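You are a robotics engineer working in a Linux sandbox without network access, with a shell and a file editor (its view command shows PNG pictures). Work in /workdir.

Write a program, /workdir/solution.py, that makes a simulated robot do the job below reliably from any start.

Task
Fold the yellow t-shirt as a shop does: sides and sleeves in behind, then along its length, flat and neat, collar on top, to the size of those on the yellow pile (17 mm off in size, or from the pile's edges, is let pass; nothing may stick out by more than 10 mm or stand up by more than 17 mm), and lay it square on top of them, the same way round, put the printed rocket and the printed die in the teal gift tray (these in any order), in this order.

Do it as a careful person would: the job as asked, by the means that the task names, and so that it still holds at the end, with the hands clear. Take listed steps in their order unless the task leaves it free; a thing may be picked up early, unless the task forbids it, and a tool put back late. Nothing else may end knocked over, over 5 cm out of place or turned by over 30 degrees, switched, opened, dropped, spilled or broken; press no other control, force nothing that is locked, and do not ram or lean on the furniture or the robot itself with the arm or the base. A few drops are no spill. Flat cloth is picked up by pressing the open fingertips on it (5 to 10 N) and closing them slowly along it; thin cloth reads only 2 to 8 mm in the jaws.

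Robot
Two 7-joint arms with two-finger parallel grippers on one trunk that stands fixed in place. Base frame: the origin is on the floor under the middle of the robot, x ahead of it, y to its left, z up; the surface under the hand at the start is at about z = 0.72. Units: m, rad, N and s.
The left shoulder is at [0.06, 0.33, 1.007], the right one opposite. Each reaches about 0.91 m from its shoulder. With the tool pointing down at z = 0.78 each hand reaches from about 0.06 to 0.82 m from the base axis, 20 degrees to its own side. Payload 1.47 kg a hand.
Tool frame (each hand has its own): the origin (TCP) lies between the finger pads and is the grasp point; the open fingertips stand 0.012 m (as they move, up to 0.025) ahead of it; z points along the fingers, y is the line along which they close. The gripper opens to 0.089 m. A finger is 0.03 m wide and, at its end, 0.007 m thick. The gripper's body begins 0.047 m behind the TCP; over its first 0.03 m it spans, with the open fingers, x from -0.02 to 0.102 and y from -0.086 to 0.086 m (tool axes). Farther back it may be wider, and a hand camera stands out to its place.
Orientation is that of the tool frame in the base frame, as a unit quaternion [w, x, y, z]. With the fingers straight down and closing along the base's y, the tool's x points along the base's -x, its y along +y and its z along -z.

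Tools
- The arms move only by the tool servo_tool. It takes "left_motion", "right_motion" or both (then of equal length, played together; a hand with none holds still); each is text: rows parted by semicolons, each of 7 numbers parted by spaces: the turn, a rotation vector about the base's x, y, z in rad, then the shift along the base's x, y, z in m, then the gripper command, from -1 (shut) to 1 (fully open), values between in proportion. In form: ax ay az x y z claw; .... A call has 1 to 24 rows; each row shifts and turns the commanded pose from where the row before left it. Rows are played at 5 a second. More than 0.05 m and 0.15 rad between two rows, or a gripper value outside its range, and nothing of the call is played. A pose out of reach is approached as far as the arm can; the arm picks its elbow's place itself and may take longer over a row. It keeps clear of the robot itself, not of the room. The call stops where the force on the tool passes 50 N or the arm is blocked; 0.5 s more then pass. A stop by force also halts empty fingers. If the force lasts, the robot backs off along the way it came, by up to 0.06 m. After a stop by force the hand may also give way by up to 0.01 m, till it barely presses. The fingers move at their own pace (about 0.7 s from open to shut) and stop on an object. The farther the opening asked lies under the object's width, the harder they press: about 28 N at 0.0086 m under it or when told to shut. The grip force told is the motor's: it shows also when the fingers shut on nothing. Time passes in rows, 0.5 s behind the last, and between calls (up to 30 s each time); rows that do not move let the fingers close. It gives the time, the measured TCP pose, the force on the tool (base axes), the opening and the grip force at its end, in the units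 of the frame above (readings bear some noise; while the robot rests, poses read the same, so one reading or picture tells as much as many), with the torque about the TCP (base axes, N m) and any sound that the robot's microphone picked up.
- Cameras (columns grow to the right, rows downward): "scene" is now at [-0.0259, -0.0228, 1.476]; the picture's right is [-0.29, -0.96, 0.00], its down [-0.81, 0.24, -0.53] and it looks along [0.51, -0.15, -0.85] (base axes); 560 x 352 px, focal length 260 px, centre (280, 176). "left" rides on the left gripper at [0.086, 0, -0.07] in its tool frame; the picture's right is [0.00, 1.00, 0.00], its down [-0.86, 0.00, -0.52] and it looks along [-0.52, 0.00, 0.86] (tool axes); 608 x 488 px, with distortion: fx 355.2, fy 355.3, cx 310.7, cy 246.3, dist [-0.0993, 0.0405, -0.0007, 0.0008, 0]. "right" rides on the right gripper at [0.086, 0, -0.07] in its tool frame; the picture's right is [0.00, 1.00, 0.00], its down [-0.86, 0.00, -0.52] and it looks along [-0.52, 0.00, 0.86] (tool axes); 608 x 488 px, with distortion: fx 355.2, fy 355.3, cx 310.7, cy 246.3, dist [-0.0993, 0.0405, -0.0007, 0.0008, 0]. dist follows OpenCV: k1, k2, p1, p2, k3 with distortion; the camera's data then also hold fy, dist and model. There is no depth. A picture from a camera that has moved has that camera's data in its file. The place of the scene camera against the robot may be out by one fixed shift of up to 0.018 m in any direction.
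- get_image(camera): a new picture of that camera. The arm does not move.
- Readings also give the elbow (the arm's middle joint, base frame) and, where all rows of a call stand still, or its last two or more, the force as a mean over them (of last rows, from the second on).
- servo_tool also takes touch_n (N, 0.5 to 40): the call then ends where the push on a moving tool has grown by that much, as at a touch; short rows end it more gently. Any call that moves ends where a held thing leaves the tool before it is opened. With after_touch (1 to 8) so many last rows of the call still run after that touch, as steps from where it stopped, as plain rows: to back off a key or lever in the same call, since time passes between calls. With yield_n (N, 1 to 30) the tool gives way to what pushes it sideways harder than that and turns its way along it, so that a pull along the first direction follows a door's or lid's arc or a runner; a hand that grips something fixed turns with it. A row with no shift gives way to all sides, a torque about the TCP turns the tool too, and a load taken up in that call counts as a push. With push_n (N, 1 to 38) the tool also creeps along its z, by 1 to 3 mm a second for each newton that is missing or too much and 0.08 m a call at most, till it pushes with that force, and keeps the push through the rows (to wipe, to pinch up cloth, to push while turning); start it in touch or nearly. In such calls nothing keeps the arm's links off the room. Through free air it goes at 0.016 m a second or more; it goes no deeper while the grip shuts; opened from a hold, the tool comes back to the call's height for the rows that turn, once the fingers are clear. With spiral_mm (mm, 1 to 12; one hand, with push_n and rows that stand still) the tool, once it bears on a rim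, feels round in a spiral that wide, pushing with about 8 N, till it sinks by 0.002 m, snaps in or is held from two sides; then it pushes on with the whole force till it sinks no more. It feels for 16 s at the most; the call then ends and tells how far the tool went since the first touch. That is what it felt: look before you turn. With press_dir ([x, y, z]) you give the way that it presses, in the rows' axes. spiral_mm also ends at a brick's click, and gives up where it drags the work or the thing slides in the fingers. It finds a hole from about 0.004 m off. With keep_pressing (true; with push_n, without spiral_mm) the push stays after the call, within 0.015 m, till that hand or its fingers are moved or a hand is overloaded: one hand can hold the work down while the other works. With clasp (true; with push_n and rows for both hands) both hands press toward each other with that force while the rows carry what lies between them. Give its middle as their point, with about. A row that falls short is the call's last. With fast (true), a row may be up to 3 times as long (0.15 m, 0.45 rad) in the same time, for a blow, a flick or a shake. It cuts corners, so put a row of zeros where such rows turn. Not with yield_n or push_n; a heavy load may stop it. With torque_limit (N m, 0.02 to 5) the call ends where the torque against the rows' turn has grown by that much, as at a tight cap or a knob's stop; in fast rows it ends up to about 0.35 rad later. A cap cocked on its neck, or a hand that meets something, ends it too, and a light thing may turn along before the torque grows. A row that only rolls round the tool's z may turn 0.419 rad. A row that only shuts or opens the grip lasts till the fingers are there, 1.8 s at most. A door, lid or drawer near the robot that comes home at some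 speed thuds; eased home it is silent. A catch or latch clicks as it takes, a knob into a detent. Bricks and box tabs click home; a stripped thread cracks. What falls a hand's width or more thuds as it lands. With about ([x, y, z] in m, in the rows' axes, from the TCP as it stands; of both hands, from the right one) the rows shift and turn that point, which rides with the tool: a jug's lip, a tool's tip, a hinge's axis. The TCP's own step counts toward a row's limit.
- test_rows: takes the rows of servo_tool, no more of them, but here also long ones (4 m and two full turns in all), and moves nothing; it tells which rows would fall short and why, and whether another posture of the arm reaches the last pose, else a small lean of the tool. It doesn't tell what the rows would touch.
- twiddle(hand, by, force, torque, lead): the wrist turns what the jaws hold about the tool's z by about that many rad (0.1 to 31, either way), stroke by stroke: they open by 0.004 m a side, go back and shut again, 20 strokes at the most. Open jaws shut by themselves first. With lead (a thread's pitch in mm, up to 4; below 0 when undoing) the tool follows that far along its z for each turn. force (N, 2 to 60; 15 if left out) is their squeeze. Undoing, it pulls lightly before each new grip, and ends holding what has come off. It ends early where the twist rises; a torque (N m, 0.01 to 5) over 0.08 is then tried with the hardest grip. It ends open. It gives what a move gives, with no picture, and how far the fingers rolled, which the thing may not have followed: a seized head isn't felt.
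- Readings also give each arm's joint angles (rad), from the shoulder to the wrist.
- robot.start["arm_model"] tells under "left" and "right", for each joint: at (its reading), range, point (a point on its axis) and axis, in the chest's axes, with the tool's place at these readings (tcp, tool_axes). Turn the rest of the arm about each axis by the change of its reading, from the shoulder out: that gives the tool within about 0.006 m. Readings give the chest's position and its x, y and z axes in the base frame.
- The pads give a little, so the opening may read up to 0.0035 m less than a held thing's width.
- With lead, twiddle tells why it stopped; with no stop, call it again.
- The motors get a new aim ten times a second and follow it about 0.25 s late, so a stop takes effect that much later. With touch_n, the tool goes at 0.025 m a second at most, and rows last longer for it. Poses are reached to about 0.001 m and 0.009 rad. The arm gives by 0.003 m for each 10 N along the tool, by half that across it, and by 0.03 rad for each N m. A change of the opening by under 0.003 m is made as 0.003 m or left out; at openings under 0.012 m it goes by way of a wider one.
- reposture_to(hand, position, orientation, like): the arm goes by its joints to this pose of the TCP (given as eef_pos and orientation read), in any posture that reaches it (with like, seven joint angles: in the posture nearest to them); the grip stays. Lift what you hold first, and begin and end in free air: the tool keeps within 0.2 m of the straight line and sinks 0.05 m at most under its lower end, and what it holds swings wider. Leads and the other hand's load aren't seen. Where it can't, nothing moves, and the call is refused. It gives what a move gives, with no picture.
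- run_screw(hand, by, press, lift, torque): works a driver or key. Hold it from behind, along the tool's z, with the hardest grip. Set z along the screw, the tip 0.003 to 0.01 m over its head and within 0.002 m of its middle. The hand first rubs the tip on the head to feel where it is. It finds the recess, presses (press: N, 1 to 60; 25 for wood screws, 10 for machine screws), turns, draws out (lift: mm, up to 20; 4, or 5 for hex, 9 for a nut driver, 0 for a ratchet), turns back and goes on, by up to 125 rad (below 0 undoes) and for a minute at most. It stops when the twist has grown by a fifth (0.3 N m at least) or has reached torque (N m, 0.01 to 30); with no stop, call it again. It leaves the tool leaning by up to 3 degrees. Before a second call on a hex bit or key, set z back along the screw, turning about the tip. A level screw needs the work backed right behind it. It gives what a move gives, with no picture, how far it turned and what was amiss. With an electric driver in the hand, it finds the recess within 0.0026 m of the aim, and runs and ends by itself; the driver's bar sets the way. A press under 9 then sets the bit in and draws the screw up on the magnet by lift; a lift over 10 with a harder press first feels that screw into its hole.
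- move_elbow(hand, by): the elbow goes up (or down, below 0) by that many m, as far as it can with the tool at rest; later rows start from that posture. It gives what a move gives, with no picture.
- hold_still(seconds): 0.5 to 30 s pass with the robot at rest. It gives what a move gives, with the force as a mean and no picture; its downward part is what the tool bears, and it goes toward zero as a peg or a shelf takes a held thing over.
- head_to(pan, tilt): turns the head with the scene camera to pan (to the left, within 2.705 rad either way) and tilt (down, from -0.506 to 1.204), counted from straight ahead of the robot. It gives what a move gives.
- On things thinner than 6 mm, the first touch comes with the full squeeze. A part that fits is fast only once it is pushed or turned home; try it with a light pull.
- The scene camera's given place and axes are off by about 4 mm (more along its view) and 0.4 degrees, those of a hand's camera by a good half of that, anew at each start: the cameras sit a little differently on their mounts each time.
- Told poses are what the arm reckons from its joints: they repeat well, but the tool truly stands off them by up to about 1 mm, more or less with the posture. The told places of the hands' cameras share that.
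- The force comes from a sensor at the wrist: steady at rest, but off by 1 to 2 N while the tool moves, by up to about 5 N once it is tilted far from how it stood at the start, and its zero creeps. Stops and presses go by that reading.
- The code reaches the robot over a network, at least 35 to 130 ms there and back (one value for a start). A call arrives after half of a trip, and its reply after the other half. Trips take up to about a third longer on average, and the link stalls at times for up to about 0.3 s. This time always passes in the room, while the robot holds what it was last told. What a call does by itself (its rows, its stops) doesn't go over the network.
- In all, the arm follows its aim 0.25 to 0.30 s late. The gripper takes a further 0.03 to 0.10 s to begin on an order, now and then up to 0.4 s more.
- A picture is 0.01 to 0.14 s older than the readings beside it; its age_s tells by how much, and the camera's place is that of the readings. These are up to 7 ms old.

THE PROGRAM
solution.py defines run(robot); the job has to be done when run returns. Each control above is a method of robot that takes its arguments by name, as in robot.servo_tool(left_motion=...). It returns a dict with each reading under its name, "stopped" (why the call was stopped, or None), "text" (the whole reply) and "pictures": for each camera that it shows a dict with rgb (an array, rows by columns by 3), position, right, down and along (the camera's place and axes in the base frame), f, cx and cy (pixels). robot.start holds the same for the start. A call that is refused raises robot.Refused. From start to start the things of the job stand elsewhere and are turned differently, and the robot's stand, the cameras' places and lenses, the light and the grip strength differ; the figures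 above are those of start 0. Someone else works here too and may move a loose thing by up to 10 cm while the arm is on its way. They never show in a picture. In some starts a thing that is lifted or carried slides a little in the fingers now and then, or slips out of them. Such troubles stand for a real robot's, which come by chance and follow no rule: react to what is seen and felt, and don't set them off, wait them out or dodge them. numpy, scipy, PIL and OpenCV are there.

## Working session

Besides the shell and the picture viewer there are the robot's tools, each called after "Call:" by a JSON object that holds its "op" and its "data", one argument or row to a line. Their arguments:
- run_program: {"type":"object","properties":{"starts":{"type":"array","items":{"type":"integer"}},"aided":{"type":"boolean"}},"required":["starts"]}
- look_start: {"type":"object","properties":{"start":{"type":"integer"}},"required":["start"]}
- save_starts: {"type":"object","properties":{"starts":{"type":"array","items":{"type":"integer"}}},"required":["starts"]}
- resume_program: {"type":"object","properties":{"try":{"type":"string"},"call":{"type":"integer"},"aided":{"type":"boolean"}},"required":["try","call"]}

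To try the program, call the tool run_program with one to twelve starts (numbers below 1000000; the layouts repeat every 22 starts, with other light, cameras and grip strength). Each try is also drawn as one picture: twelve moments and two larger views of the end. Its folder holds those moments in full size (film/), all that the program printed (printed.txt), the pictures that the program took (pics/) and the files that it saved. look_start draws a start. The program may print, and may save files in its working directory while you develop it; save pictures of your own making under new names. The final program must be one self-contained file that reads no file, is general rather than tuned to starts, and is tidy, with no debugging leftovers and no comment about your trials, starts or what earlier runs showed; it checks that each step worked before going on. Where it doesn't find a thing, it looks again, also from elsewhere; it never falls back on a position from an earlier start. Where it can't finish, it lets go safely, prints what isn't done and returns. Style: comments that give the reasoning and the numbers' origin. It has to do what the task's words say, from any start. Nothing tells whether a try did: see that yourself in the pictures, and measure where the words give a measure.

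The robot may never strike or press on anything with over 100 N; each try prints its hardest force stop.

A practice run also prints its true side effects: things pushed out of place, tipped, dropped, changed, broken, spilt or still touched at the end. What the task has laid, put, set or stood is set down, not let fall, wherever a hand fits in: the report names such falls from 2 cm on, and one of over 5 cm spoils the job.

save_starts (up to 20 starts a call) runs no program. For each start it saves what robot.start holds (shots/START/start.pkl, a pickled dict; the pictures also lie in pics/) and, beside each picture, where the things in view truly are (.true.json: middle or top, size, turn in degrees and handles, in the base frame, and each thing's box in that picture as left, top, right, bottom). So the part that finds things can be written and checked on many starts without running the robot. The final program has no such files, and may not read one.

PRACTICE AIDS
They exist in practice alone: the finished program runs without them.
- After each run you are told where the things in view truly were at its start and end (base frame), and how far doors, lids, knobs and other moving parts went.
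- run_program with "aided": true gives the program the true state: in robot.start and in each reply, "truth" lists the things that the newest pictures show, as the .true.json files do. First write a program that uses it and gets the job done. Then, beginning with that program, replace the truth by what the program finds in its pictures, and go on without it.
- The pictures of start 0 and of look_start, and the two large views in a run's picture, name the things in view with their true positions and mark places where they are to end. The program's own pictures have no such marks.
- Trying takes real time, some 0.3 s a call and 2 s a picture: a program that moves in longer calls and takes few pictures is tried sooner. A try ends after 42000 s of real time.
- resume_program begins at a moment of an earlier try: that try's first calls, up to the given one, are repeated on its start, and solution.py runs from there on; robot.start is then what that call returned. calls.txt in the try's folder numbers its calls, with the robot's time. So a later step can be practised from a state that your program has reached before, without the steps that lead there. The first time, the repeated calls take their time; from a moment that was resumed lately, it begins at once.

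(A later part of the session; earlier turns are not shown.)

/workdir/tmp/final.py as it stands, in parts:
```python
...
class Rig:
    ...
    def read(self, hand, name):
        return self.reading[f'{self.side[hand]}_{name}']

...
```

```bash
cd /workdir; sed -n 290,510p src/c_steps.py
```

```text
    hover(rig, near)
    if not lies_there(rig.picture(INNER), 'yellow', shirt.outline, 0.004, points[INNER]):
        put_down(rig)
        raise Missed('the shirt does not lie where it was seen')
    pinch(rig, near)
    draw = vec(0, 0)
    while strain(OUTER, points[OUTER] + draw) > 0.01 and (points[INNER] + draw)[0] > 0.30:
        draw -= 0.005 * shirt.axis
    # The wrist leans to its own side, out from under the other forearm.
    lean = vec(0, -np.clip((-0.04 - points[INNER][1]) * 4, 0, 0.6))
    carry(rig, {INNER: [shifted(rig.aim[INNER], draw, height=0.02, lean=lean)]}, step=0.025)

    # The far end follows only part of the way, so it is looked for anew.
    rig.travel({OUTER: camera_pose(OUTER, points[OUTER] + draw - vec(0.02, 0), 0.34, 0, 0.5)})
    outline = yellow_outline(rig.picture(OUTER), shirt.centre + draw, 0.004)
    patch = shirt.outline[np.linalg.norm(shirt.outline - points[OUTER], axis=1) < 0.11]
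    shift, gap = shift_onto(patch, outline, draw)
    if gap > 0.012:
        put_down(rig)
        raise Missed('the shirt does not lie flat where it is to be pinched')
    far = grip(OUTER, points[OUTER] + shift)
    hover(rig, far)
    pinch(rig, far)


def turn_over(rig):
    """Lays the shirt on its face with the first side folded onto its back. Gives the layout, the
    middle of that fold and its way outward."""
    layout = Layout(rig)
    shirt = layout.shirt
    # Half the folded width from the middle line, and 10 to 15 mm more, which the fold's curl takes up.
    lines = {INNER: shirt.middle + 0.098, OUTER: shirt.middle + 0.105}
    line = (lines[INNER] + lines[OUTER]) / 2
    near, far = span(shirt.outline, shirt.axis, line)
    points = {INNER: shirt.axis * (near + 0.02) + shirt.inward * lines[INNER],
              OUTER: shirt.axis * (far - 0.02) + shirt.inward * lines[OUTER]}
    across = line - shirt.outline @ shirt.inward
    hang = across.max()
    # On the folded side the hands need 0.07 to draw off.
    shape = np.stack([shirt.outline @ shirt.axis - (near + far) / 2, np.where(across > 0, across, -0.07)], 1)
    middle, along = plan_place(shape, layout.obstacles(), layout.edge, layout.collar_inner)
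    away, angle = left_of(along), azimuth(along)

    take_fold_line(rig, shirt, points)
    pair = Pair(rig)
    end = middle - 0.018 * away      # the fold comes to lie that far behind the fingertips
    top = end + away * (hang + 0.036)
    carry(rig, pair.paths((pair.middle, 0.05, pair.angle, NO_LEAN, 0),
                          (pair.middle + 0.25 * (top - pair.middle) + (0, -0.03), hang, -0.6, vec(0.25, -0.1), 0),
                          (top, hang - 0.014, angle, 0.7 * away, 0)))
    # Coming down at 45 degrees lays the cloth out behind the hands, neither dragged nor heaped.
    carry(rig, pair.paths((end + 0.03 * away, 0.03, angle, NO_LEAN, 0), (end + 0.015 * away, 0.02, angle, NO_LEAN, 0),
                          (end, 0.013, angle, NO_LEAN, 0)))
    let_go(rig, {hand: -away for hand in HANDS})
    return layout, middle, along


def fit_side(outline, along, first, last, side):
    """The near (0) or far (1) side of the cloth between two places along it: a point and its way."""
    away = left_of(along)
    s = np.linspace(first, last, 12)
    t = [span(outline, away, -at)[side] for at in s]
    slope, start = np.polyfit(s, t, 1)
    return along * s.mean() + away * (start + slope * s.mean()), unit(azimuth(along) + np.arctan(slope))


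def arc(q, end, height, rise, lean):
    """Half a turn of a flap: from q up by `rise` and over to `end`."""
    path = []
    for angle in np.linspace(0, PI, 9)[1:]:
        part = (1 - np.cos(angle)) / 2
        path.append(shifted(q, (end - q[:2]) * part, up=(height - q[2]) * part + rise * abs(np.sin(angle)) ** 0.8,
                            lean=q[4:6] + (lean - q[4:6]) * part))
    return path


def fold_second_side(rig, layout, middle, along):
    """Turns the far side and its sleeve over the back, by the hem's corner and the sleeve's tip."""
    outline = see_cloth(rig, middle + left_of(along) * 0.15, 0.007, 0.5, azimuth(left_of(along)))[1]
    s = outline @ along
    fold, along = fit_side(outline, along, s.min() + 0.06, s.max() - 0.06, 0)
    away = left_of(along)
    to_hem = along if layout.collar_inner else -along
    hem = span(outline, to_hem, (fold + away * 0.21) @ left_of(to_hem), 0.01)[1]
    corner = to_hem * (hem - 0.017) + away * span(outline, away, to_hem * (hem - 0.017) @ left_of(away))[1]
    tip = outline[np.argmax(outline @ away)] + 0.006 * to_hem
    # By the shirt's size, the hem's corner should be 0.25 from the fold and the sleeve's tip 0.34.
    if not (0.22 < (corner - fold) @ away < 0.28 and 0.30 < (tip - fold) @ away < 0.38):
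        raise Trouble('the turned shirt does not lie flat')
    hem_hand, sleeve_hand = (OUTER, INNER) if layout.collar_inner else (INNER, OUTER)
    # The cameras face each other: that way the last joints stay in the middle of their range.
    camera = {INNER: azimuth(along), OUTER: azimuth(-along)}
    # Short pinches, as a long one would stay turned back.
    grips = (edge_grip(hem_hand, corner, -away, 0.022, camera[hem_hand]),
             edge_grip(sleeve_hand, tip - 0.002 * away, -away, 0.024, camera[sleeve_hand]))
    hover(rig, *grips)
    pinch(rig, *grips)
    paths = {}
    # Each corner goes to its mirror image in the fold, less some slack for the curl. The hem is made the
    # narrower end, as it will lie hidden under the collar. The sleeve comes to lie on the other one, and
    # is eased toward the collar so that it doesn't pull its shoulder in.
    for hand, slack, height, aside in ((hem_hand, -0.001, 0.016, 0.001), (sleeve_hand, 0.012, 0.022, 0.009)):
        q = rig.aim[hand]
        flap = (q[:2] - fold) @ away - WIDTH - 0.003
        end = q[:2] - away * (2 * flap - slack) - to_hem * aside
        paths[hand] = arc(q, end, height, 0.55 * flap - 0.012, away * 0.3)
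    carry(rig, paths)
    let_go(rig, {hand: -away for hand in HANDS})
    return fold + away * WIDTH / 2, along


# How far the collar's tips go past the hem, which hides it. Where the hem is laid on top, the shirt is
# turned over later; that shifts the hem 22 mm toward the collar, of which the towing gives back 10.
COLLAR_PAST_HEM = {'collar on top': 0.04, 'hem on top': 0.039}
TOWING_SKEW = 0.05          # towing also turns a hem that lies on top by this angle against the half below
WIDE = 0.05                 # four layers or more spring up in the opening jaws, and narrower ones would drag them


def fold_in_length(rig, layout, middle, along):
    """Turns the inner end over onto the outer one; gives the middle of the result and its way outward."""
    collar_inner = layout.collar_inner
    outline = see_cloth(rig, middle + vec(0.01, 0), 0.008, 0.42, azimuth(left_of(along)))[1]
    s = outline @ along
    near, near_way = fit_side(outline, along, s.min() + 0.05, s.max() - 0.05, 0)
    far, far_way = fit_side(outline, along, s.min() + 0.05, s.max() - 0.05, 1)
    along = unit(azimuth(near_way + far_way))
    away = left_of(along)
    if abs((far - near) @ away - WIDTH) > 0.035:
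        raise Trouble('the sides are not folded in to the width of the pile')
    # At the shoulders the turned-in flaps end 0.03 short of the collar's tips, so the pinch goes deeper.
    depth = 0.057 if collar_inner else 0.031
    pair = take_corners(rig, outline, along, depth, {INNER: azimuth(away), OUTER: azimuth(-away)}, 4, 0.24, wanted=3.3)
    pair.half += 0.003      # a slack end would sag into a crease
    stub = pair.middle @ along - (outline @ along).min()
    # The fold comes to lie 0.05 behind where the hands are, and the finger that tows it needs 0.045
    # more. Where something stands there, all that follows is done farther out.
    room = gap_to_box(layout.small_things(), pair.middle, along, 0, 0.08)
    start = pair.middle + along * np.clip(0.095 - room, 0, 0.035)
    skew = wrap(pair.angle - azimuth(-away))

    def station(base, ahead, height, over, lean=0.0, splay=0.1, nearer=0.0, turn=0.0):
        """`over` goes from -1 to 1 as the end turns over, which mirrors the line of the hands."""
        return (base + along * ahead - away * nearer, height, azimuth(-away) - skew * over + turn,
                along * lean - away * 3 * nearer, splay)

    # Drawing the shirt inward first brings its outer end within the inner hand's reach. The raised
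    # half then hangs slack. Its upper sleeve droops and swings toward the far side; from hands that
    # pass nearer to the robot, it still lands inside.
    nearer = 0.035 if collar_inner else 0.0
    carry(rig, pair.paths(station(start, -0.01, 0.07, -1), station(start, -0.06, 0.135, -1),
                          station(start, -0.14, 0.17, -1, splay=0.15, nearer=0.2 * nearer)), step=0.035)
    goal, top = (start + along * 0.17, 0.2) if collar_inner else (start + along * 0.162, 0.192)
    carry(rig, pair.paths(station(goal, -0.25, top, 0, nearer=nearer),
                          station(goal, -0.18, top - 0.024, 0.3, nearer=nearer),
                          station(goal, -0.11, 0.1, 1, nearer=0.4 * nearer)), step=0.04)

    # Each hand's camera now sees the outer end and its own side of it.
    seen = {hand: yellow_outline(rig.picture(hand), goal - along * 0.04, 0.008) for hand in HANDS}
    end = max((outline @ along).max() for outline in seen.values())
    sides = span(seen[OUTER], away, 0.05 - end)[0], span(seen[INNER], away, 0.05 - end)[1]
    past = COLLAR_PAST_HEM['collar on top'] if collar_inner else -COLLAR_PAST_HEM['hem on top']
    turn = 0.0 if collar_inner else -TOWING_SKEW
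    goal = along * (end + past - stub) + away * np.mean(sides)
    carry(rig, pair.paths(station(goal, -0.03, 0.05, 1, -0.15, turn=turn), station(goal, 0, 0.026, 1, -0.3, turn=turn)),
          step=0.03)
    let_go(rig, {hand: along for hand in HANDS}, min(stub + 0.006, 0.052), gap=WIDE)
    return goal - along * 0.1, along


# ----------------------------------------------------------------------------------- the pile

def see_pile(rig, near, collar=None, height=PILE_TOP - 0.008):
    """The pile from straight above, where its sides add nothing to its outline."""
    for _ in range(3):
        shot, outline = see_cloth(rig, near, height, 0.38, azimuth(near - SHOULDER[OUTER]), 0.45)
        middle = box_of(outline, unit(0))[0]
        if norm(middle - near) < 0.03:
            break
        near = middle
    mark = print_of(shot, outline, height)
    if mark is None:
        raise Trouble('no print is seen on top of the pile')
    # The neck leaves the collar's end bare, so the print lies toward the fold.
    return Pile(*box_of(outline, middle - mark if collar is None else collar), mark)


def see_folded(rig, middle, way):
    """The folded shirt on the table: its outline, and its box, whose axis lies nearest to `way`."""
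    outline = see_cloth(rig, middle + vec(0.01, 0), 0.009, 0.36, azimuth(middle - SHOULDER[OUTER]), 0.4)[1]
    box = box_of(outline, way)
    if max(abs(box[2] - PILE_LENGTH), abs(box[3] - PILE_WIDTH)) > 0.045:
        raise Trouble('the shirt is not folded to the size of those on the pile')
    return outline, box


def gap_to_box(points, middle, axis, length, width):
    """How far the nearest of the points is outside the rectangle; below 0 inside."""
    gaps = abs((points - middle) @ np.stack([axis, left_of(axis)], 1)) - (length / 2, width / 2)
    return float((np.linalg.norm(np.maximum(gaps, 0), axis=1) + np.minimum(gaps.max(1), 0)).min())


def misfit(hand, q):
    """By how much the pose is too far for the arm, and by how much too near."""
    distance = wrist_distance(hand, q)
    return max(0.0, distance - WRIST_FARTHEST), max(0.0, WRIST_NEAREST + 0.015 - distance)


SPLAY = 0.15                # hands a folded shirt's width apart lean out, or the one would meet the other's camera


def laying(pile, length, stub=0.075, skew=0.0):
    """The hands' way over the pile, for a shirt held `stub` from its open end.

    The fold hangs down behind the pile's edge, which sweeps it back as the hands go on: set straight
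    down, it would tuck under. The last stretch is low and draws the shirt straight.
    """
    facing = np.sign(pile.collar[0])
    angle = azimuth(left_of(pile.collar) * -facing) - skew * facing
    hang, edge = length - stub + 0.005, -PILE_LENGTH / 2
    end = length / 2 - stub + (0.01 if facing > 0 else 0.006)      # a shirt that is turned over loses more to slack
    return [(pile.middle + pile.collar * ahead, PILE_TOP + height, angle, -pile.collar * lean, SPLAY)
```

```bash
cd /workdir; sed -n 510,712p src/c_steps.py
```

```text
    return [(pile.middle + pile.collar * ahead, PILE_TOP + height, angle, -pile.collar * lean, SPLAY)
            for ahead, height, lean in ((edge - 0.02, hang + 0.03, 0.15), (edge - 0.02, hang - 0.017, 0.15),
                                        (edge + 0.035, hang - 0.027, 0.15), (edge + 0.09, hang - 0.075, 0.15),
                                        (end - 0.04, 0.05, 0.2), (end, 0.02, 0.3))]


def stations_for(pile, length, edge):
    """Places for the pile where both hands can lay the shirt on it, each with its cost, the best first."""
    facing = np.sign(pile.collar[0])
    found = []
    for angle in np.radians(np.arange(-10, 26, 7)):
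        for x in np.arange(max(0.41, edge + 0.135), 0.55, 0.02):
            for y in np.arange(-0.48, -0.27, 0.015):
                place = Pile(vec(x, y), unit(angle) * facing)
                cost = (0.04 * abs(wrap(azimuth(place.collar) - azimuth(pile.collar)))
                        + 0.03 * norm(place.middle - pile.middle))
                way = laying(place, length)
                for (middle, height, line, lean, splay), weight in ((way[0], 0.4), (way[-1], 1.0)):
                    for hand, sign in ((INNER, -1), (OUTER, 1)):
                        q = pose(middle + sign * 0.075 * unit(line), height, 0, lean - sign * splay * unit(line))
                        cost += weight * sum(misfit(hand, q))
                found.append((cost, place))
    return sorted(found, key=lambda pair: pair[0])


def towing(hitch, heading, goal, slip, pull):
    """Places and headings of the fold's middle that turn the folded shirt like a trailer.

    A 0.18 by 0.22 plate that is pulled sideways at one end turns about a point 0.17 from that end
    (its centre of percussion). The pull is `slip` off its heading; a straight one smooths it at the end.
    """
    step = (heading - goal) / 8
    path = []
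    for _ in range(8):
        hitch = hitch + unit(heading - step / 2 - slip) * 0.17 * step / np.sin(slip)
        heading -= step
        path.append((hitch, heading))
    return path + [(hitch + unit(goal) * pull, goal)]


def plan_swing(box, pile, obstacles, edge):
    """How to tow the folded shirt so that its open end faces the robot, and where the pile then goes."""
    middle, to_fold, length, width = box
    stations = stations_for(pile, length, edge)
    behind = length / 2 - 0.02
    plans = []
    for slip in np.radians((60, 68, 76, 84)):
        for goal in np.radians((0, 12, 24)):
            for pull in np.arange(0.03, 0.17, 0.02):
                path = towing(middle + to_fold * behind, azimuth(to_fold), goal, slip, pull)
                boxes = [(hitch - unit(heading) * behind, unit(heading), length, width) for hitch, heading in path]
                crowding = sum(max(0.0, ROOM[name] - 0.015 - min(gap_to_box(outline[::3], *box) for box in boxes))
                               for name, outline in obstacles.items())
                end, ahead = boxes[-1][:2]
                cost = 20 * crowding + 0.02 * (slip + goal + pull) + strain(OUTER, path[-1][0])
                for hand, side in ((INNER, 1), (OUTER, -1)):
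                    corner = end - ahead * (length / 2 - 0.05) + left_of(ahead) * 0.075 * side
                    cost += 2 * sum(misfit(hand, pose(corner, 0.01, 0, ahead * 0.1)))
                # The fingers need 0.03 more before the open end.
                taken = rectangle(end - ahead * 0.015, ahead, length + 0.03, width)
                for extra, station in stations:
                    if gap_to_box(taken, station.middle, station.collar, pile.length, pile.width) > 0.035:
                        plans.append((cost + extra, path, station))
                        break
    if not plans:
        raise Trouble('there is no room for the pile beside the folded shirt')
    return min(plans, key=lambda plan: plan[0])[1:]


def swing_round(rig, outline, box, path):
    """Tows the folded shirt by the middle of its fold; gives where it then lies, and the way of its fold."""
    middle, to_fold, length, _ = box
    lane = middle @ left_of(to_fold)
    edge = to_fold * span(outline, to_fold, lane)[1] + left_of(to_fold) * lane
    grip = edge_grip(OUTER, edge, -to_fold, 0.03, azimuth(to_fold) - PI / 2, layers=4, tilt=0.25)
    hover(rig, grip)
    pinch(rig, grip, wanted=3.5)
    q = rig.aim[OUTER]
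    carry(rig, {OUTER: [pose(hitch, 0.016, q[3] + heading - azimuth(to_fold), -0.15 * unit(heading))
                        for hitch, heading in path]}, step=0.02)
    hitch, heading = path[-1]
    let_go(rig, {OUTER: unit(heading)})
    return hitch - unit(heading) * (length / 2 - 0.02), unit(heading)


CLEAR = 0.014               # between the pile and the fingers as they come down
EASY_PUSH = 0.02            # the cost of a push that is short and well within reach


class Push:
    """Pushing the pile at its foot with both open fingers, on one of its four sides (0: behind the
    fold, counted to the left). It goes `distance` and turns by `turn` on the way."""

    def __init__(self, pile, side, distance, turn):
        self.pile, self.side, self.distance, self.turn = pile, side, distance, turn
        self.heading = azimuth(pile.collar) + side * PI / 2
        self.half = (pile.width if side % 2 else pile.length) / 2 + 0.005       # the outline is of its rounded top
        self.inward = unit(self.heading)[1] > 0.5
        # The camera is on the side away from the shoulder, which rises when the hand leans for reach.
        # Pushing inward, it only may stand out behind if the hand leans far over the pile anyway.
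        self.camera_behind = False
        start = self.pose(0, CLEAR)
        self.camera_behind = bool(start[4:6] @ unit(self.heading) < -0.2 if self.inward else
                                  unit(self.heading + turn / 2) @ (start[:2] - SHOULDER[OUTER]) < 0)

    def pile_at(self, part):
        return Pile(self.pile.middle + unit(self.heading + self.turn * part / 2) * self.distance * part,
                    unit(azimuth(self.pile.collar) + self.turn * part), self.pile.length, self.pile.width)

    def pose(self, part, back=0.0):
        way, midway = unit(self.heading + self.turn * part), self.heading + self.turn / 2
        xy = self.pile_at(part).middle - way * (self.half + 0.014 + back)      # half a finger's width behind
        # Leading with their tips, the fingers push the lowest shirt, which is 21 mm thick, and the hand
        # stays over the shirt on top. From outside they lean less, as furniture stands by the table.
        q = pose(xy, 0.004 - (TIP_NARROW - TIP_WIDE), 0, way * (0.08 if self.inward else 0.15), OPEN)
        if self.inward and self.camera_behind:
            q[4:6] = way * min(0.08, 4 * self.distance * part - 0.45)
        q = within_reach(OUTER, q, way)
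        lean = q[4:6] @ way
        q[3] = yaw_for(OUTER, xy, midway + PI * self.camera_behind) + self.turn * (part - 0.5)
        return shifted(q, way * (lean * (TIP_NARROW - TIP_WIDE) + min(0.0, lean) * (0.03 if back > 0 else 0.012)),
                       up=0.015 * abs(np.sin(lean)) + (TIP_NARROW - TIP_WIDE) * (1 - np.cos(lean)))

    def cost(self, obstacles):
        total = EASY_PUSH + 0.05 * self.distance + 0.2 * max(0.0, abs(self.turn) - 0.05 - 4 * self.distance)
        for q in (self.pose(0, CLEAR), self.pose(1)):
            # Fingers that trail their tips push the upper shirt first.
            total += 0.3 * max(0.0, 0.05 - q[4:6] @ unit(self.heading)) + 0.1 * max(0.0, norm(q[4:6]) - 0.15)
            total += 20 * max(0.0, misfit(OUTER, q)[0] - 0.008)
            total += 20 * max(0.0, 0.008 - gap_to_box(obstacles, q[:2], unit(self.heading), 0.03, 0.11))
        gap = min(gap_to_box(obstacles, pile.middle, pile.collar, pile.length, pile.width)
                  for pile in map(self.pile_at, (0.25, 0.5, 0.75, 1)))
        return total + 20 * max(0.0, 0.02 - gap)


def next_push(pile, goal, obstacles, bounds, tolerance):
    """The first of up to three pushes, sideways, lengthwise and on sideways, that take the pile to the
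    goal, or None. An error of `tolerance` weighs as much as one easy push; a hard one has to mend more."""
    turn = wrap(azimuth(goal.collar) - azimuth(pile.collar))
    plans = []
    for early in np.linspace(0, 1, 11):     # the part of the sideways way that is gone first
        lengths = vec(1, 1, 1)
        for _ in range(6):                  # each push takes the share of the turn that its length is of the whole
            shares = (abs(lengths) + 1e-6) / (abs(lengths) + 1e-6).sum()
            angles = azimuth(pile.collar) + turn * (np.cumsum(shares) - shares / 2) + (PI / 2, 0, PI / 2)
            lengths = np.linalg.solve([np.cos(angles), np.sin(angles), (1 - early, 0, -early)],
                                      [*(goal.middle - pile.middle), 0])
        legs = [(side + 2 * (length < 0), abs(length), turn * share)
                for side, length, share in zip((1, 0, 1), lengths, shares)]
        costs, at = [], pile
        for leg in legs:
            push = Push(at, *leg)
            at = push.pile_at(1)
            costs.append(push.cost(obstacles) + 20 * np.maximum(bounds - at.middle, 0).sum())
        for made in itertools.product((False, True), repeat=3):
            left = np.where(made, 0, lengths)
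            error = np.hypot(left[0] + left[2], left[1])
            plans.append((np.dot(made, costs) + EASY_PUSH * (error / tolerance) ** 2,
                          next(itertools.compress(legs, made), None)))
    leg = min(plans, key=lambda plan: plan[0])[1]
    return leg and Push(pile, *leg)


def make_push(rig, push, slack):
    """Comes down behind the pile, farther back if the fingers land on it, and pushes."""
    for back in (CLEAR, 2 * CLEAR, 3 * CLEAR):
        start = push.pose(0, back)
        rig.travel({OUTER: start})
        rig.move({OUTER: shifted(start, up=0.06)})
        if not rig.move({OUTER: start}, step=0.03, touch_n=6):
            break
    else:
        raise Trouble('the hand finds no room behind the pile')
    rig.move({OUTER: [push.pose(0, 0.006)] + [push.pose(i / 4, -slack) for i in range(5)] + [push.pose(1, 0.015)]},
             step=0.02)


def slide_pile(rig, pile, goal, obstacles, bounds, tolerance, height=PILE_TOP - 0.008):
    """Pushes the pile to the goal, looking after each push; gives where it then stands."""
    slack = np.zeros(4)     # for each side, by how much the last push there fell short
    for _ in range(9):
        push = next_push(pile, goal, obstacles, bounds, tolerance)
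        if push is None:
            break
        way = unit(push.heading + push.turn)
        try:
            make_push(rig, push, slack[push.side])
            expected = push.pile_at(1)
        except OutOfReach:      # the look that follows puts the arm in a better posture
            expected = push.pile_at(np.clip((rig.aim[OUTER] - push.pose(0))[:2] @ way / push.distance, 0, 1))
        rig.rise(OUTER, to=0.15)
        pile = see_pile(rig, expected.middle, expected.collar, height)
        slack[push.side] += np.clip((expected.middle - pile.middle) @ way, -0.012, 0.012)
    return pile


def lay_on_pile(rig, box, pile):
    """Lays the folded shirt on the pile, fold first. Going toward the pile's collar brings its collar on top."""
    outline, (middle, ahead, length, _) = see_folded(rig, *box[:2])
    left, tip = left_of(ahead), (outline @ ahead).min()
    # Pinches on the open end lock every layer if they go well past the hem: it may lie 20 mm farther in
    # than it was laid. Jaws that are over 0.06 wide also keep the tilted hand's lower finger on the table.
    depth = COLLAR_PAST_HEM['hem on top'] + 0.046 if pile.collar[0] > 0 else COLLAR_PAST_HEM['collar on top'] + 0.032
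```

```bash
cd /workdir; cat src/harness.py; for s in 266 281; do echo == $s; grep -n "LOG" runs/026_start$s/log.txt | cut -c1-220 | tail -60; done
```

```text
# ======================= debug harness (not part of the final program)
import os as _os, sys as _sys, json as _json, time as _time, traceback as _tb
np.set_printoptions(precision=3, suppress=True, linewidth=170)
START = int(_os.getcwd().split('start')[-1].split('_')[0]) if 'start' in _os.getcwd() else 0
_log = open('log.txt', 'w'); _t0 = _time.time(); _n = [0]; _R = []
def say(*a): print(*a, file=_log, flush=True)
def _where():
    names = [f.name for f in _tb.extract_stack() if f.filename.endswith('solution.py') and not f.name.startswith(('_', '<')) and f.name not in ('run', 'move', 'picture', 'servo_tool', 'get_image', 'do_job', 'test_rows', 'attempt', 'fetch_and_lay', 'see_cloth')]
    return '.'.join(names) or 'layout'
class _Spy:
    def __init__(s, r): s.r = r; s.start = r.start; s.Refused = r.Refused; s.rig = None
    def __getattr__(s, k): return getattr(s.r, k)
    def servo_tool(s, **k):
        L = s.r.servo_tool(**k)
        extra = [l[:260] for l in L['text'].split('\n') if l and not l.startswith(('t:', 'left_', 'right_', 'chest', 'head pan', 'left joints', 'right joints', 'truth'))]
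        line = '%5.1f %4.0f %s n=%d' % (L['t'], _time.time() - _t0, _where(), len(next(v for v in k.values()).split(';')))
        if s.rig:
            old = s.rig.reading; s.rig.reading = L
            for h in HANDS:
                if s.rig.side[h] + '_motion' in k:
                    line += '\n      %s %s F=%s o=%s q=%s T=%s' % (h[0], s.rig.measured(h)[:6], s.rig.read(h, 'contact_force'), s.rig.read(h, 'opening'), ' '.join('%.1f' % v for v in s.rig.read(h, 'joint angles')), s.rig.read(h, 'torque'))
            s.rig.reading = old
        say(line, *(['\n   TEXT', extra] if extra else []))
        return L
    def reposture_to(s, **k):
        try: L = s.r.reposture_to(**k)
        except s.Refused as e: say('REPOSTURE refused', _where(), e); raise
        say('%5.1f REPOSTURE' % L['t'], _where(), k['hand'], np.array(k['like']), '->', L[k['hand'] + '_joint angles'], L['stopped']); return L
    def get_image(s, **k):
        r = s.r.get_image(**k); p = r['pictures'][k['camera']]; _n[0] += 1
        name = 'p%02d_%s' % (_n[0], _where().replace('.look', '').replace('.', '-'))
        cv2.imwrite(name + '.png', p['rgb'][:, :, ::-1])
        d = {a: np.asarray(v).tolist() for a, v in p.items() if a != 'rgb'}; d['truth'] = r.get('truth')
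        d['mirror'] = float(s.rig.mirror[1]) if s.rig else 1
        _json.dump(d, open(name + '.json', 'w'))
        say('PIC', name, *[(t['name'][:8], t.get('centre'), t.get('yaw'), t.get('top_z')) for t in r.get('truth') or [] if 't-shirt' in t['name']])
        return r
_init = Rig.__init__
def _rig_init(self, robot):
    _init(self, robot); robot.rig = self; _R.append(self)
Rig.__init__ = _rig_init
def _short(v):
    if isinstance(v, Pile): return 'Pile(%s %.1f %.3f %.3f %s)' % (v.middle, np.degrees(azimuth(v.collar)), v.length, v.width, v.mark)
    if isinstance(v, Push): return 'Push(side %d %.3f %.2f)' % (v.side, v.distance, v.turn)
    if isinstance(v, np.ndarray): return str(v) if v.size < 9 else 'pts(%s)' % v.mean(0)
    if isinstance(v, (list, tuple)): return '[' + ', '.join(map(_short, v[-5:])) + ']'
    if isinstance(v, float): return '%.4f' % v
    return str(v)[:40]
def _logged(name):
    f = globals()[name]
    def _w(*a, **k):
        r = f(*a, **k); say('LOG', name, _short(r)); return r
    globals()[name] = _w
for _name in 'see_pile see_folded plan_swing next_push plan_place plan_grip yellow_area shift_onto print_of near_edge find'.split(): _logged(_name)
_tinit = Trouble.__init__
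def _trouble_init(self, *a):
    _tinit(self, *a); say('TROUBLE', type(self).__name__, a, _where())
    if not _where().endswith('span'): print('  (', type(self).__name__, *a, _where().split('.')[-2:], ')')
Trouble.__init__ = _trouble_init
_put_down = put_down
def put_down(rig):
    if _sys.exc_info()[0]: _tb.print_exc(file=_log)
    _put_down(rig)
_run = run
def run(robot):
    _run(_Spy(robot))
== 266
14:LOG near_edge 0.2060
15:LOG near_edge 0.2060
16:LOG plan_place [[ 0.33  -0.212], [ 0.259 -0.966]]
37:LOG shift_onto [[-0.11   0.037], 0.0067]
150:LOG see_folded [pts([ 0.358 -0.095]), [[ 0.358 -0.101], [-0.342  0.94 ], 0.2322, 0.1833]]
155:LOG print_of [ 0.728 -0.484]
156:LOG see_pile Pile([ 0.712 -0.479] 150.6 0.216 0.178 [ 0.728 -0.484])
157:LOG plan_swing [[[[0.539 0.049], 0.7199], [[0.581 0.029], 0.4799], [[ 0.618 -0.001], 0.2400], [[ 0.646 -0.039], -0.0000], [[ 0.676 -0.039], 0.0000]], Pile([ 0.45  -0.285] -169.0 0.000 0.000 None)]
182:LOG see_folded [pts([ 0.589 -0.032]), [[ 0.585 -0.033], [ 0.997 -0.072], 0.2360, 0.1829]]
187:LOG print_of [ 0.728 -0.485]
188:LOG see_pile Pile([ 0.711 -0.479] 150.4 0.216 0.177 [ 0.728 -0.485])
189:LOG next_push Push(side 0 0.262 0.48)
204:LOG print_of [ 0.477 -0.409]
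205:LOG see_pile Pile([ 0.461 -0.41 ] 177.7 0.214 0.178 [ 0.477 -0.409])
206:LOG next_push Push(side 3 0.126 0.23)
221:LOG print_of [ 0.473 -0.285]
222:LOG see_pile Pile([ 0.457 -0.29 ] -172.5 0.214 0.177 [ 0.473 -0.285])
223:LOG next_push None
228:LOG see_folded [pts([ 0.59  -0.032]), [[ 0.585 -0.034], [ 0.997 -0.073], 0.2355, 0.1832]]
263:LOG yellow_area 0.0000
268:LOG print_of [ 0.475 -0.286]
286:LOG print_of [ 0.461 -0.282]
287:LOG see_pile Pile([ 0.461 -0.288] -167.1 0.221 0.184 [ 0.461 -0.282])
330:LOG print_of [ 0.463 -0.284]
331:LOG see_pile Pile([ 0.462 -0.29 ] -166.1 0.220 0.184 [ 0.463 -0.284])
369:LOG print_of [ 0.464 -0.284]
370:LOG see_pile Pile([ 0.463 -0.29 ] -165.8 0.222 0.185 [ 0.464 -0.284])
371:LOG next_push Push(side 1 0.127 -0.26)
386:LOG print_of [ 0.492 -0.405]
387:LOG see_pile Pile([ 0.49  -0.411] -172.8 0.222 0.184 [ 0.492 -0.405])
388:LOG next_push Push(side 1 0.019 -0.05)
403:LOG print_of [ 0.502 -0.423]
404:LOG see_pile Pile([ 0.5  -0.43] -168.8 0.223 0.185 [ 0.502 -0.423])
405:LOG next_push Push(side 1 0.012 -0.04)
420:LOG print_of [ 0.511 -0.436]
421:LOG see_pile Pile([ 0.51  -0.443] -165.5 0.223 0.185 [ 0.511 -0.436])
422:LOG next_push Push(side 1 0.007 -0.03)
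437:LOG print_of [ 0.518 -0.445]
438:LOG see_pile Pile([ 0.516 -0.452] -163.7 0.223 0.185 [ 0.518 -0.445])
439:LOG next_push Push(side 2 0.196 -0.78)
455:LOG print_of [ 0.72  -0.462]
456:LOG see_pile Pile([ 0.714 -0.467] 156.3 0.222 0.184 [ 0.72  -0.462])
457:LOG next_push Push(side 1 0.010 -0.06)
472:LOG print_of [ 0.719 -0.471]
473:LOG see_pile Pile([ 0.714 -0.475] 157.6 0.222 0.185 [ 0.719 -0.471])
474:LOG next_push None
479:LOG find pts([0.7   0.169])
484:LOG find pts([0.678 0.377])
489:LOG find pts([0.495 0.248])
490:LOG plan_grip [[0.678 0.377 0.022 3.142 0.    0.    0.056], 0.0240]
522:LOG find pts([0.7   0.169])
527:LOG find pts([0.46  0.237])
532:LOG find pts([0.495 0.247])
533:LOG plan_grip [[0.7   0.169 0.008 2.766 0.    0.    0.06 ], 0.0280]
565:LOG find pts([0.527 0.256])
570:LOG find pts([0.46  0.236])
575:LOG find pts([0.495 0.248])
== 281
14:LOG near_edge 0.2080
15:LOG near_edge 0.2080
16:LOG plan_place [[ 0.33  -0.332], [ 0.259 -0.966]]
37:LOG shift_onto [[-0.083  0.038], 0.0058]
151:LOG see_folded [pts([ 0.363 -0.227]), [[ 0.367 -0.23 ], [-0.379  0.926], 0.2303, 0.2101]]
156:LOG print_of [ 0.585 -0.682]
157:LOG see_pile Pile([ 0.568 -0.683] 175.9 0.220 0.182 [ 0.585 -0.682])
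158:LOG plan_swing [[[[ 0.489 -0.14 ], 0.9965], [[ 0.517 -0.157], 0.8039], [[ 0.541 -0.18 ], 0.6114], [[ 0.56  -0.207], 0.4189], [[ 0.697 -0.146], 0.4189]], Pile([ 0.41  -0.465] 177.0 0.000 0.000 None)]
181:LOG see_folded [pts([ 0.615 -0.177]), [[ 0.612 -0.183], [0.898 0.44 ], 0.2216, 0.2048]]
186:LOG print_of [ 0.585 -0.682]
187:LOG see_pile Pile([ 0.567 -0.684] 174.9 0.221 0.181 [ 0.585 -0.682])
188:LOG next_push Push(side 3 0.209 0.02)
203:LOG print_of [ 0.608 -0.479]
204:LOG see_pile Pile([ 0.591 -0.481] 172.4 0.220 0.180 [ 0.608 -0.479])
205:LOG next_push Push(side 0 0.181 0.08)
220:LOG print_of [ 0.438 -0.46 ]
221:LOG see_pile Pile([ 0.42  -0.463] 175.0 0.220 0.180 [ 0.438 -0.46 ])
222:LOG next_push None
227:LOG see_folded [pts([ 0.615 -0.177]), [[ 0.612 -0.183], [0.897 0.441], 0.2221, 0.2046]]
262:LOG yellow_area 0.0000
267:LOG print_of [ 0.437 -0.467]
285:LOG print_of [ 0.436 -0.454]
286:LOG see_pile Pile([ 0.422 -0.461] 178.1 0.218 0.199 [ 0.436 -0.454])
318:LOG print_of [ 0.403 -0.444]
319:LOG see_pile Pile([ 0.413 -0.454] 176.2 0.222 0.212 [ 0.403 -0.444])
368:LOG print_of [ 0.427 -0.461]
369:LOG see_pile Pile([ 0.421 -0.46 ] -177.7 0.215 0.206 [ 0.427 -0.461])
370:LOG next_push Push(side 1 0.216 -0.07)
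385:LOG print_of [ 0.438 -0.655]
386:LOG see_pile Pile([ 0.432 -0.655] -174.1 0.216 0.206 [ 0.438 -0.655])
387:LOG next_push Push(side 1 0.029 -0.03)
402:LOG print_of [ 0.449 -0.675]
403:LOG see_pile Pile([ 0.443 -0.676] -169.7 0.216 0.205 [ 0.449 -0.675])
404:LOG next_push Push(side 1 0.013 -0.02)
419:LOG print_of [ 0.457 -0.689]
420:LOG see_pile Pile([ 0.451 -0.689] -166.0 0.216 0.204 [ 0.457 -0.689])
421:LOG next_push Push(side 2 0.116 -0.31)
436:LOG print_of [ 0.577 -0.67 ]
437:LOG see_pile Pile([ 0.572 -0.67 ] -179.5 0.215 0.206 [ 0.577 -0.67 ])
438:LOG next_push Push(side 1 0.013 -0.07)
453:LOG print_of [ 0.583 -0.684]
454:LOG see_pile Pile([ 0.577 -0.683] -177.4 0.216 0.205 [ 0.583 -0.684])
455:LOG next_push None
461:LOG find pts([ 0.715 -0.017])
466:LOG find pts([0.668 0.052])
471:LOG find pts([0.448 0.039])
472:LOG plan_grip [[0.667 0.051 0.022 2.618 0.    0.    0.056], 0.0240]
504:LOG find pts([ 0.715 -0.016])
509:LOG find pts([0.411 0.031])
514:LOG find pts([0.448 0.039])
515:LOG plan_grip [[ 0.715 -0.016  0.01   2.659  0.124 -0.065  0.06 ], 0.0280]
547:LOG find pts([0.482 0.045])
552:LOG find pts([0.411 0.031])
557:LOG find pts([0.448 0.039])
```

```bash
cd /workdir; cat > tmp/turn.py <<'E'
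import re,sys,glob
for d in sorted(glob.glob('runs/02[136]_start*')):
    try: L=open(d+'/log.txt').read().split('\n')
    except: continue
    out=[];last=None;fold=[];state=0;pic=''
    for l in L:
        if l.startswith('PIC'): pic=l.split()[1]
        m=re.match(r'LOG see_pile Pile\(\[\s*(\S+)\s+(\S+?)\s*\] (\S+) (\S+) (\S+) \[\s*(\S+)\s+(\S+?)\s*\]',l)
        if m:
            v=list(map(float,m.groups()))
            if 'tidy' in pic or (state==1): out.append(v); state=1
            else: last=v
            if state==1 and 'tidy' not in pic: state=2; final=last; break
        m=re.match(r'LOG see_folded \[pts\(.*?\), \[\[(.*?)\], \[(.*?)\], (\S+), (\S+)\]\]',l)
        if m: fold.append((float(m.group(3)),float(m.group(4)),[float(x) for x in m.group(2).split()]))
    if not out: continue
    import numpy as np
    w=lambda a:(a+180)%360-180
    c=np.radians(last[2]); cu=np.array([np.cos(c),np.sin(c)]); cl=np.array([-cu[1],cu[0]])
    s=' | '.join('%+5.1f %3.0fx%3.0f m(%+3.0f %+3.0f)'%(w(v[2]-last[2]),v[3]*1e3,v[4]*1e3,(np.array(v[5:7])-last[5:7])@cu*1e3,(np.array(v[5:7])-last[5:7])@cl*1e3) for v in out)
    print(d[5:], 'N' if cu[0]<0 else 'F','pile(%.2f %.2f %4.0f)'%tuple(last[:3]),'w',[int(f[1]*1e3) for f in fold[:2]],'a%3.0f'%np.degrees(np.arctan2(fold[-1][2][1],fold[-1][2][0])), s)
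E
python3 tmp/turn.py | sort -k2,2 -s
```

```text
021_start220 F pile(0.40 -0.38   28) w [181, 175] a -9  -1.2 224x181 m( -1  -8) |  -2.6 224x182 m( -1  -5) |  -1.9 227x179 m( -1  -4)
021_start228 F pile(0.40 -0.38   20) w [182, 181] a 23  +2.0 220x188 m( -4  -3) |  -2.1 218x188 m( -2  -2) |  -0.5 221x180 m( -3  -1)
023_start221 F pile(0.40 -0.37   22) w [184, 186] a 19  -3.4 225x184 m( +3  +2) |  -3.4 226x185 m( +3  +2) |  -3.5 229x185 m( +3  +2)
023_start231 F pile(0.40 -0.38   22) w [182, 182] a 21  -5.6 219x183 m( +5  +2) |  -5.7 216x182 m( +7  +1) |  -5.5 220x182 m( +6  +1)
023_start232 F pile(0.40 -0.38   21) w [187, 185] a -7  -2.9 223x186 m( +5  -1) |  -3.9 225x186 m( +7  -2) |  -3.6 227x182 m( +7  -2)
023_start233 F pile(0.40 -0.35   15) w [195, 196] a-11  -7.3 229x195 m(+17  -2) |  -7.1 230x196 m(+13  -1) |  -7.0 229x196 m(+12  -1)
023_start234 F pile(0.41 -0.35   11) w [189, 189] a -8  -2.4 227x187 m( +6  +3) |  -2.3 229x188 m( +8  +3) |  -2.0 231x188 m( +8  +3)
023_start239 F pile(0.44 -0.35   23) w [190, 186] a -1  +2.6 217x188 m( +6  -6) |  +3.7 227x193 m(+27 -11) |  +6.0 226x192 m(+12  -1)
023_start241 F pile(0.42 -0.38   28) w [197, 194] a  9  -3.1 225x195 m( +4  +5) |  -3.2 223x195 m( +5  +5) |  -2.7 226x192 m( +4  +6)
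023_start247 F pile(0.42 -0.35   14) w [182, 178] a -6  -3.5 218x183 m( -1  +2) |  -3.4 222x183 m( +1  +2) |  -2.6 225x180 m( +1  +3)
023_start249 F pile(0.44 -0.41   28) w [187, 185] a 11  -6.0 219x188 m( +4  +8) |  -5.9 224x188 m( +5  +5) |  -5.1 227x185 m( +6  +7)
026_start264 F pile(0.39 -0.38   21) w [183, 178] a 20  -4.5 216x181 m( -4  +4) |  -3.4 216x182 m( +1  +3) |  -3.0 219x180 m( +0  +3)
026_start272 F pile(0.40 -0.39   28) w [188, 186] a-16  +1.5 221x179 m( +6 -10) |  +1.8 213x181 m( +8  -6) |  +0.9 215x180 m( +7  -6)
026_start277 F pile(0.40 -0.40   28) w [185, 185] a-11  -2.9 228x186 m( +5  -5) |  -2.1 227x187 m( +6  -6) |  -2.0 229x185 m( +6  -6)
026_start279 F pile(0.42 -0.38   28) w [185, 181] a -8  +1.4 231x181 m( +8  -3) |  -0.8 227x183 m( +9  -4) |  +0.3 229x180 m( +8  -3)
026_start282 F pile(0.40 -0.39   21) w [184, 182] a -9  -2.4 217x181 m( -2  +2) |  -2.4 220x181 m( -2  +2) |  -2.5 223x182 m( -4  +1)
026_start283 F pile(0.43 -0.36   22) w [185, 183] a -8  -5.6 220x188 m( +2  -5) |  -5.4 221x187 m( +6  -4) |  -4.3 226x183 m( +5  -4)
021_start222 N pile(0.46 -0.29 -174) w [194, 193] a  1  +1.0 224x198 m( +2  +9) |  +1.2 223x200 m( +4  +6) |  +2.2 226x200 m( +1  +4)
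021_start223 N pile(0.46 -0.29 -173) w [184, 183] a -0  -0.5 219x186 m( +3  +9) |  -1.2 226x188 m( +2  +4) |  -1.8 225x188 m( +0  +3)
021_start224 N pile(0.44 -0.40 -170) w [191, 189] a  9  +1.4 222x193 m( -2  -3) |  +4.0 221x196 m( -1  -2) |  +3.9 224x195 m( -1  -3)
021_start226 N pile(0.41 -0.36 -164) w [189, 191] a  1  -0.3 227x192 m(-10 +15) |  +0.2 223x190 m( -3  +6) |  -0.1 225x190 m( -4  +6)
021_start229 N pile(0.43 -0.39 -160) w [183, 186] a 11  +0.9 223x185 m( +1  -3) |  +1.0 224x186 m( +6  -1) |  +0.7 224x187 m( +2  -2)
021_start230 N pile(0.42 -0.41 -178) w [194, 189] a -3  +1.7 229x193 m( -6  +4) |  +1.6 230x193 m( -4  +3) |  +0.5 229x190 m( -5  +3)
021_start236 N pile(0.44 -0.36 -157) w [182, 185] a -2  -1.6 213x179 m( -1  +0) |  -0.7 221x182 m( +1  +1) |  -1.3 223x184 m( -1  +0)
021_start240 N pile(0.46 -0.30 -171) w [192, 189] a  1  +0.8 224x191 m( -1  +7) |  +0.4 231x191 m( +2  +5) |  +0.5 231x190 m( +1  +5)
023_start246 N pile(0.41 -0.43 -171) w [190, 195] a  3  -0.7 230x200 m(+10 +13) |  +2.2 230x205 m( +8  +8) |  +0.4 230x206 m( +6  +7)
023_start251 N pile(0.41 -0.41 -158) w [193, 186] a  3  -0.1 218x192 m( +3  -2) |  -0.3 226x194 m( +6  -1) |  -2.2 227x198 m( +5  -2)
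026_start266 N pile(0.46 -0.29 -172) w [183, 182] a -4  +5.4 221x184 m(+12  -5) |  +6.4 220x184 m(+10  -2) |  +6.7 222x185 m( +9  -2)
026_start268 N pile(0.42 -0.40 -159) w [185, 189] a  3  -0.1 214x189 m( +2  +8) |  -0.7 224x188 m( +3  +5) |  -0.9 225x188 m( +2  +6)
026_start270 N pile(0.43 -0.38 -166) w [188, 190] a -0  -0.2 221x191 m( +2  +7) |  +0.4 223x192 m( +4  +4) |  +0.9 224x194 m( +2  +5)
026_start273 N pile(0.43 -0.40 -166) w [188, 184] a 11  +0.9 215x189 m( +8  -2) |  +0.7 226x189 m(+14  -1) |  +0.9 229x189 m( +6  +1)
026_start281 N pile(0.42 -0.46  175) w [210, 204] a 26  +3.1 218x199 m( +3  -6) |  +1.2 222x212 m(+36 -13) |  +7.3 215x206 m(+11  +2)
026_start284 N pile(0.46 -0.28 -171) w [184, 180] a  2  +0.0 233x183 m(+10  -3) |  +1.9 232x191 m(+51  -1) |  +2.6 238x186 m(+12  +1)
```

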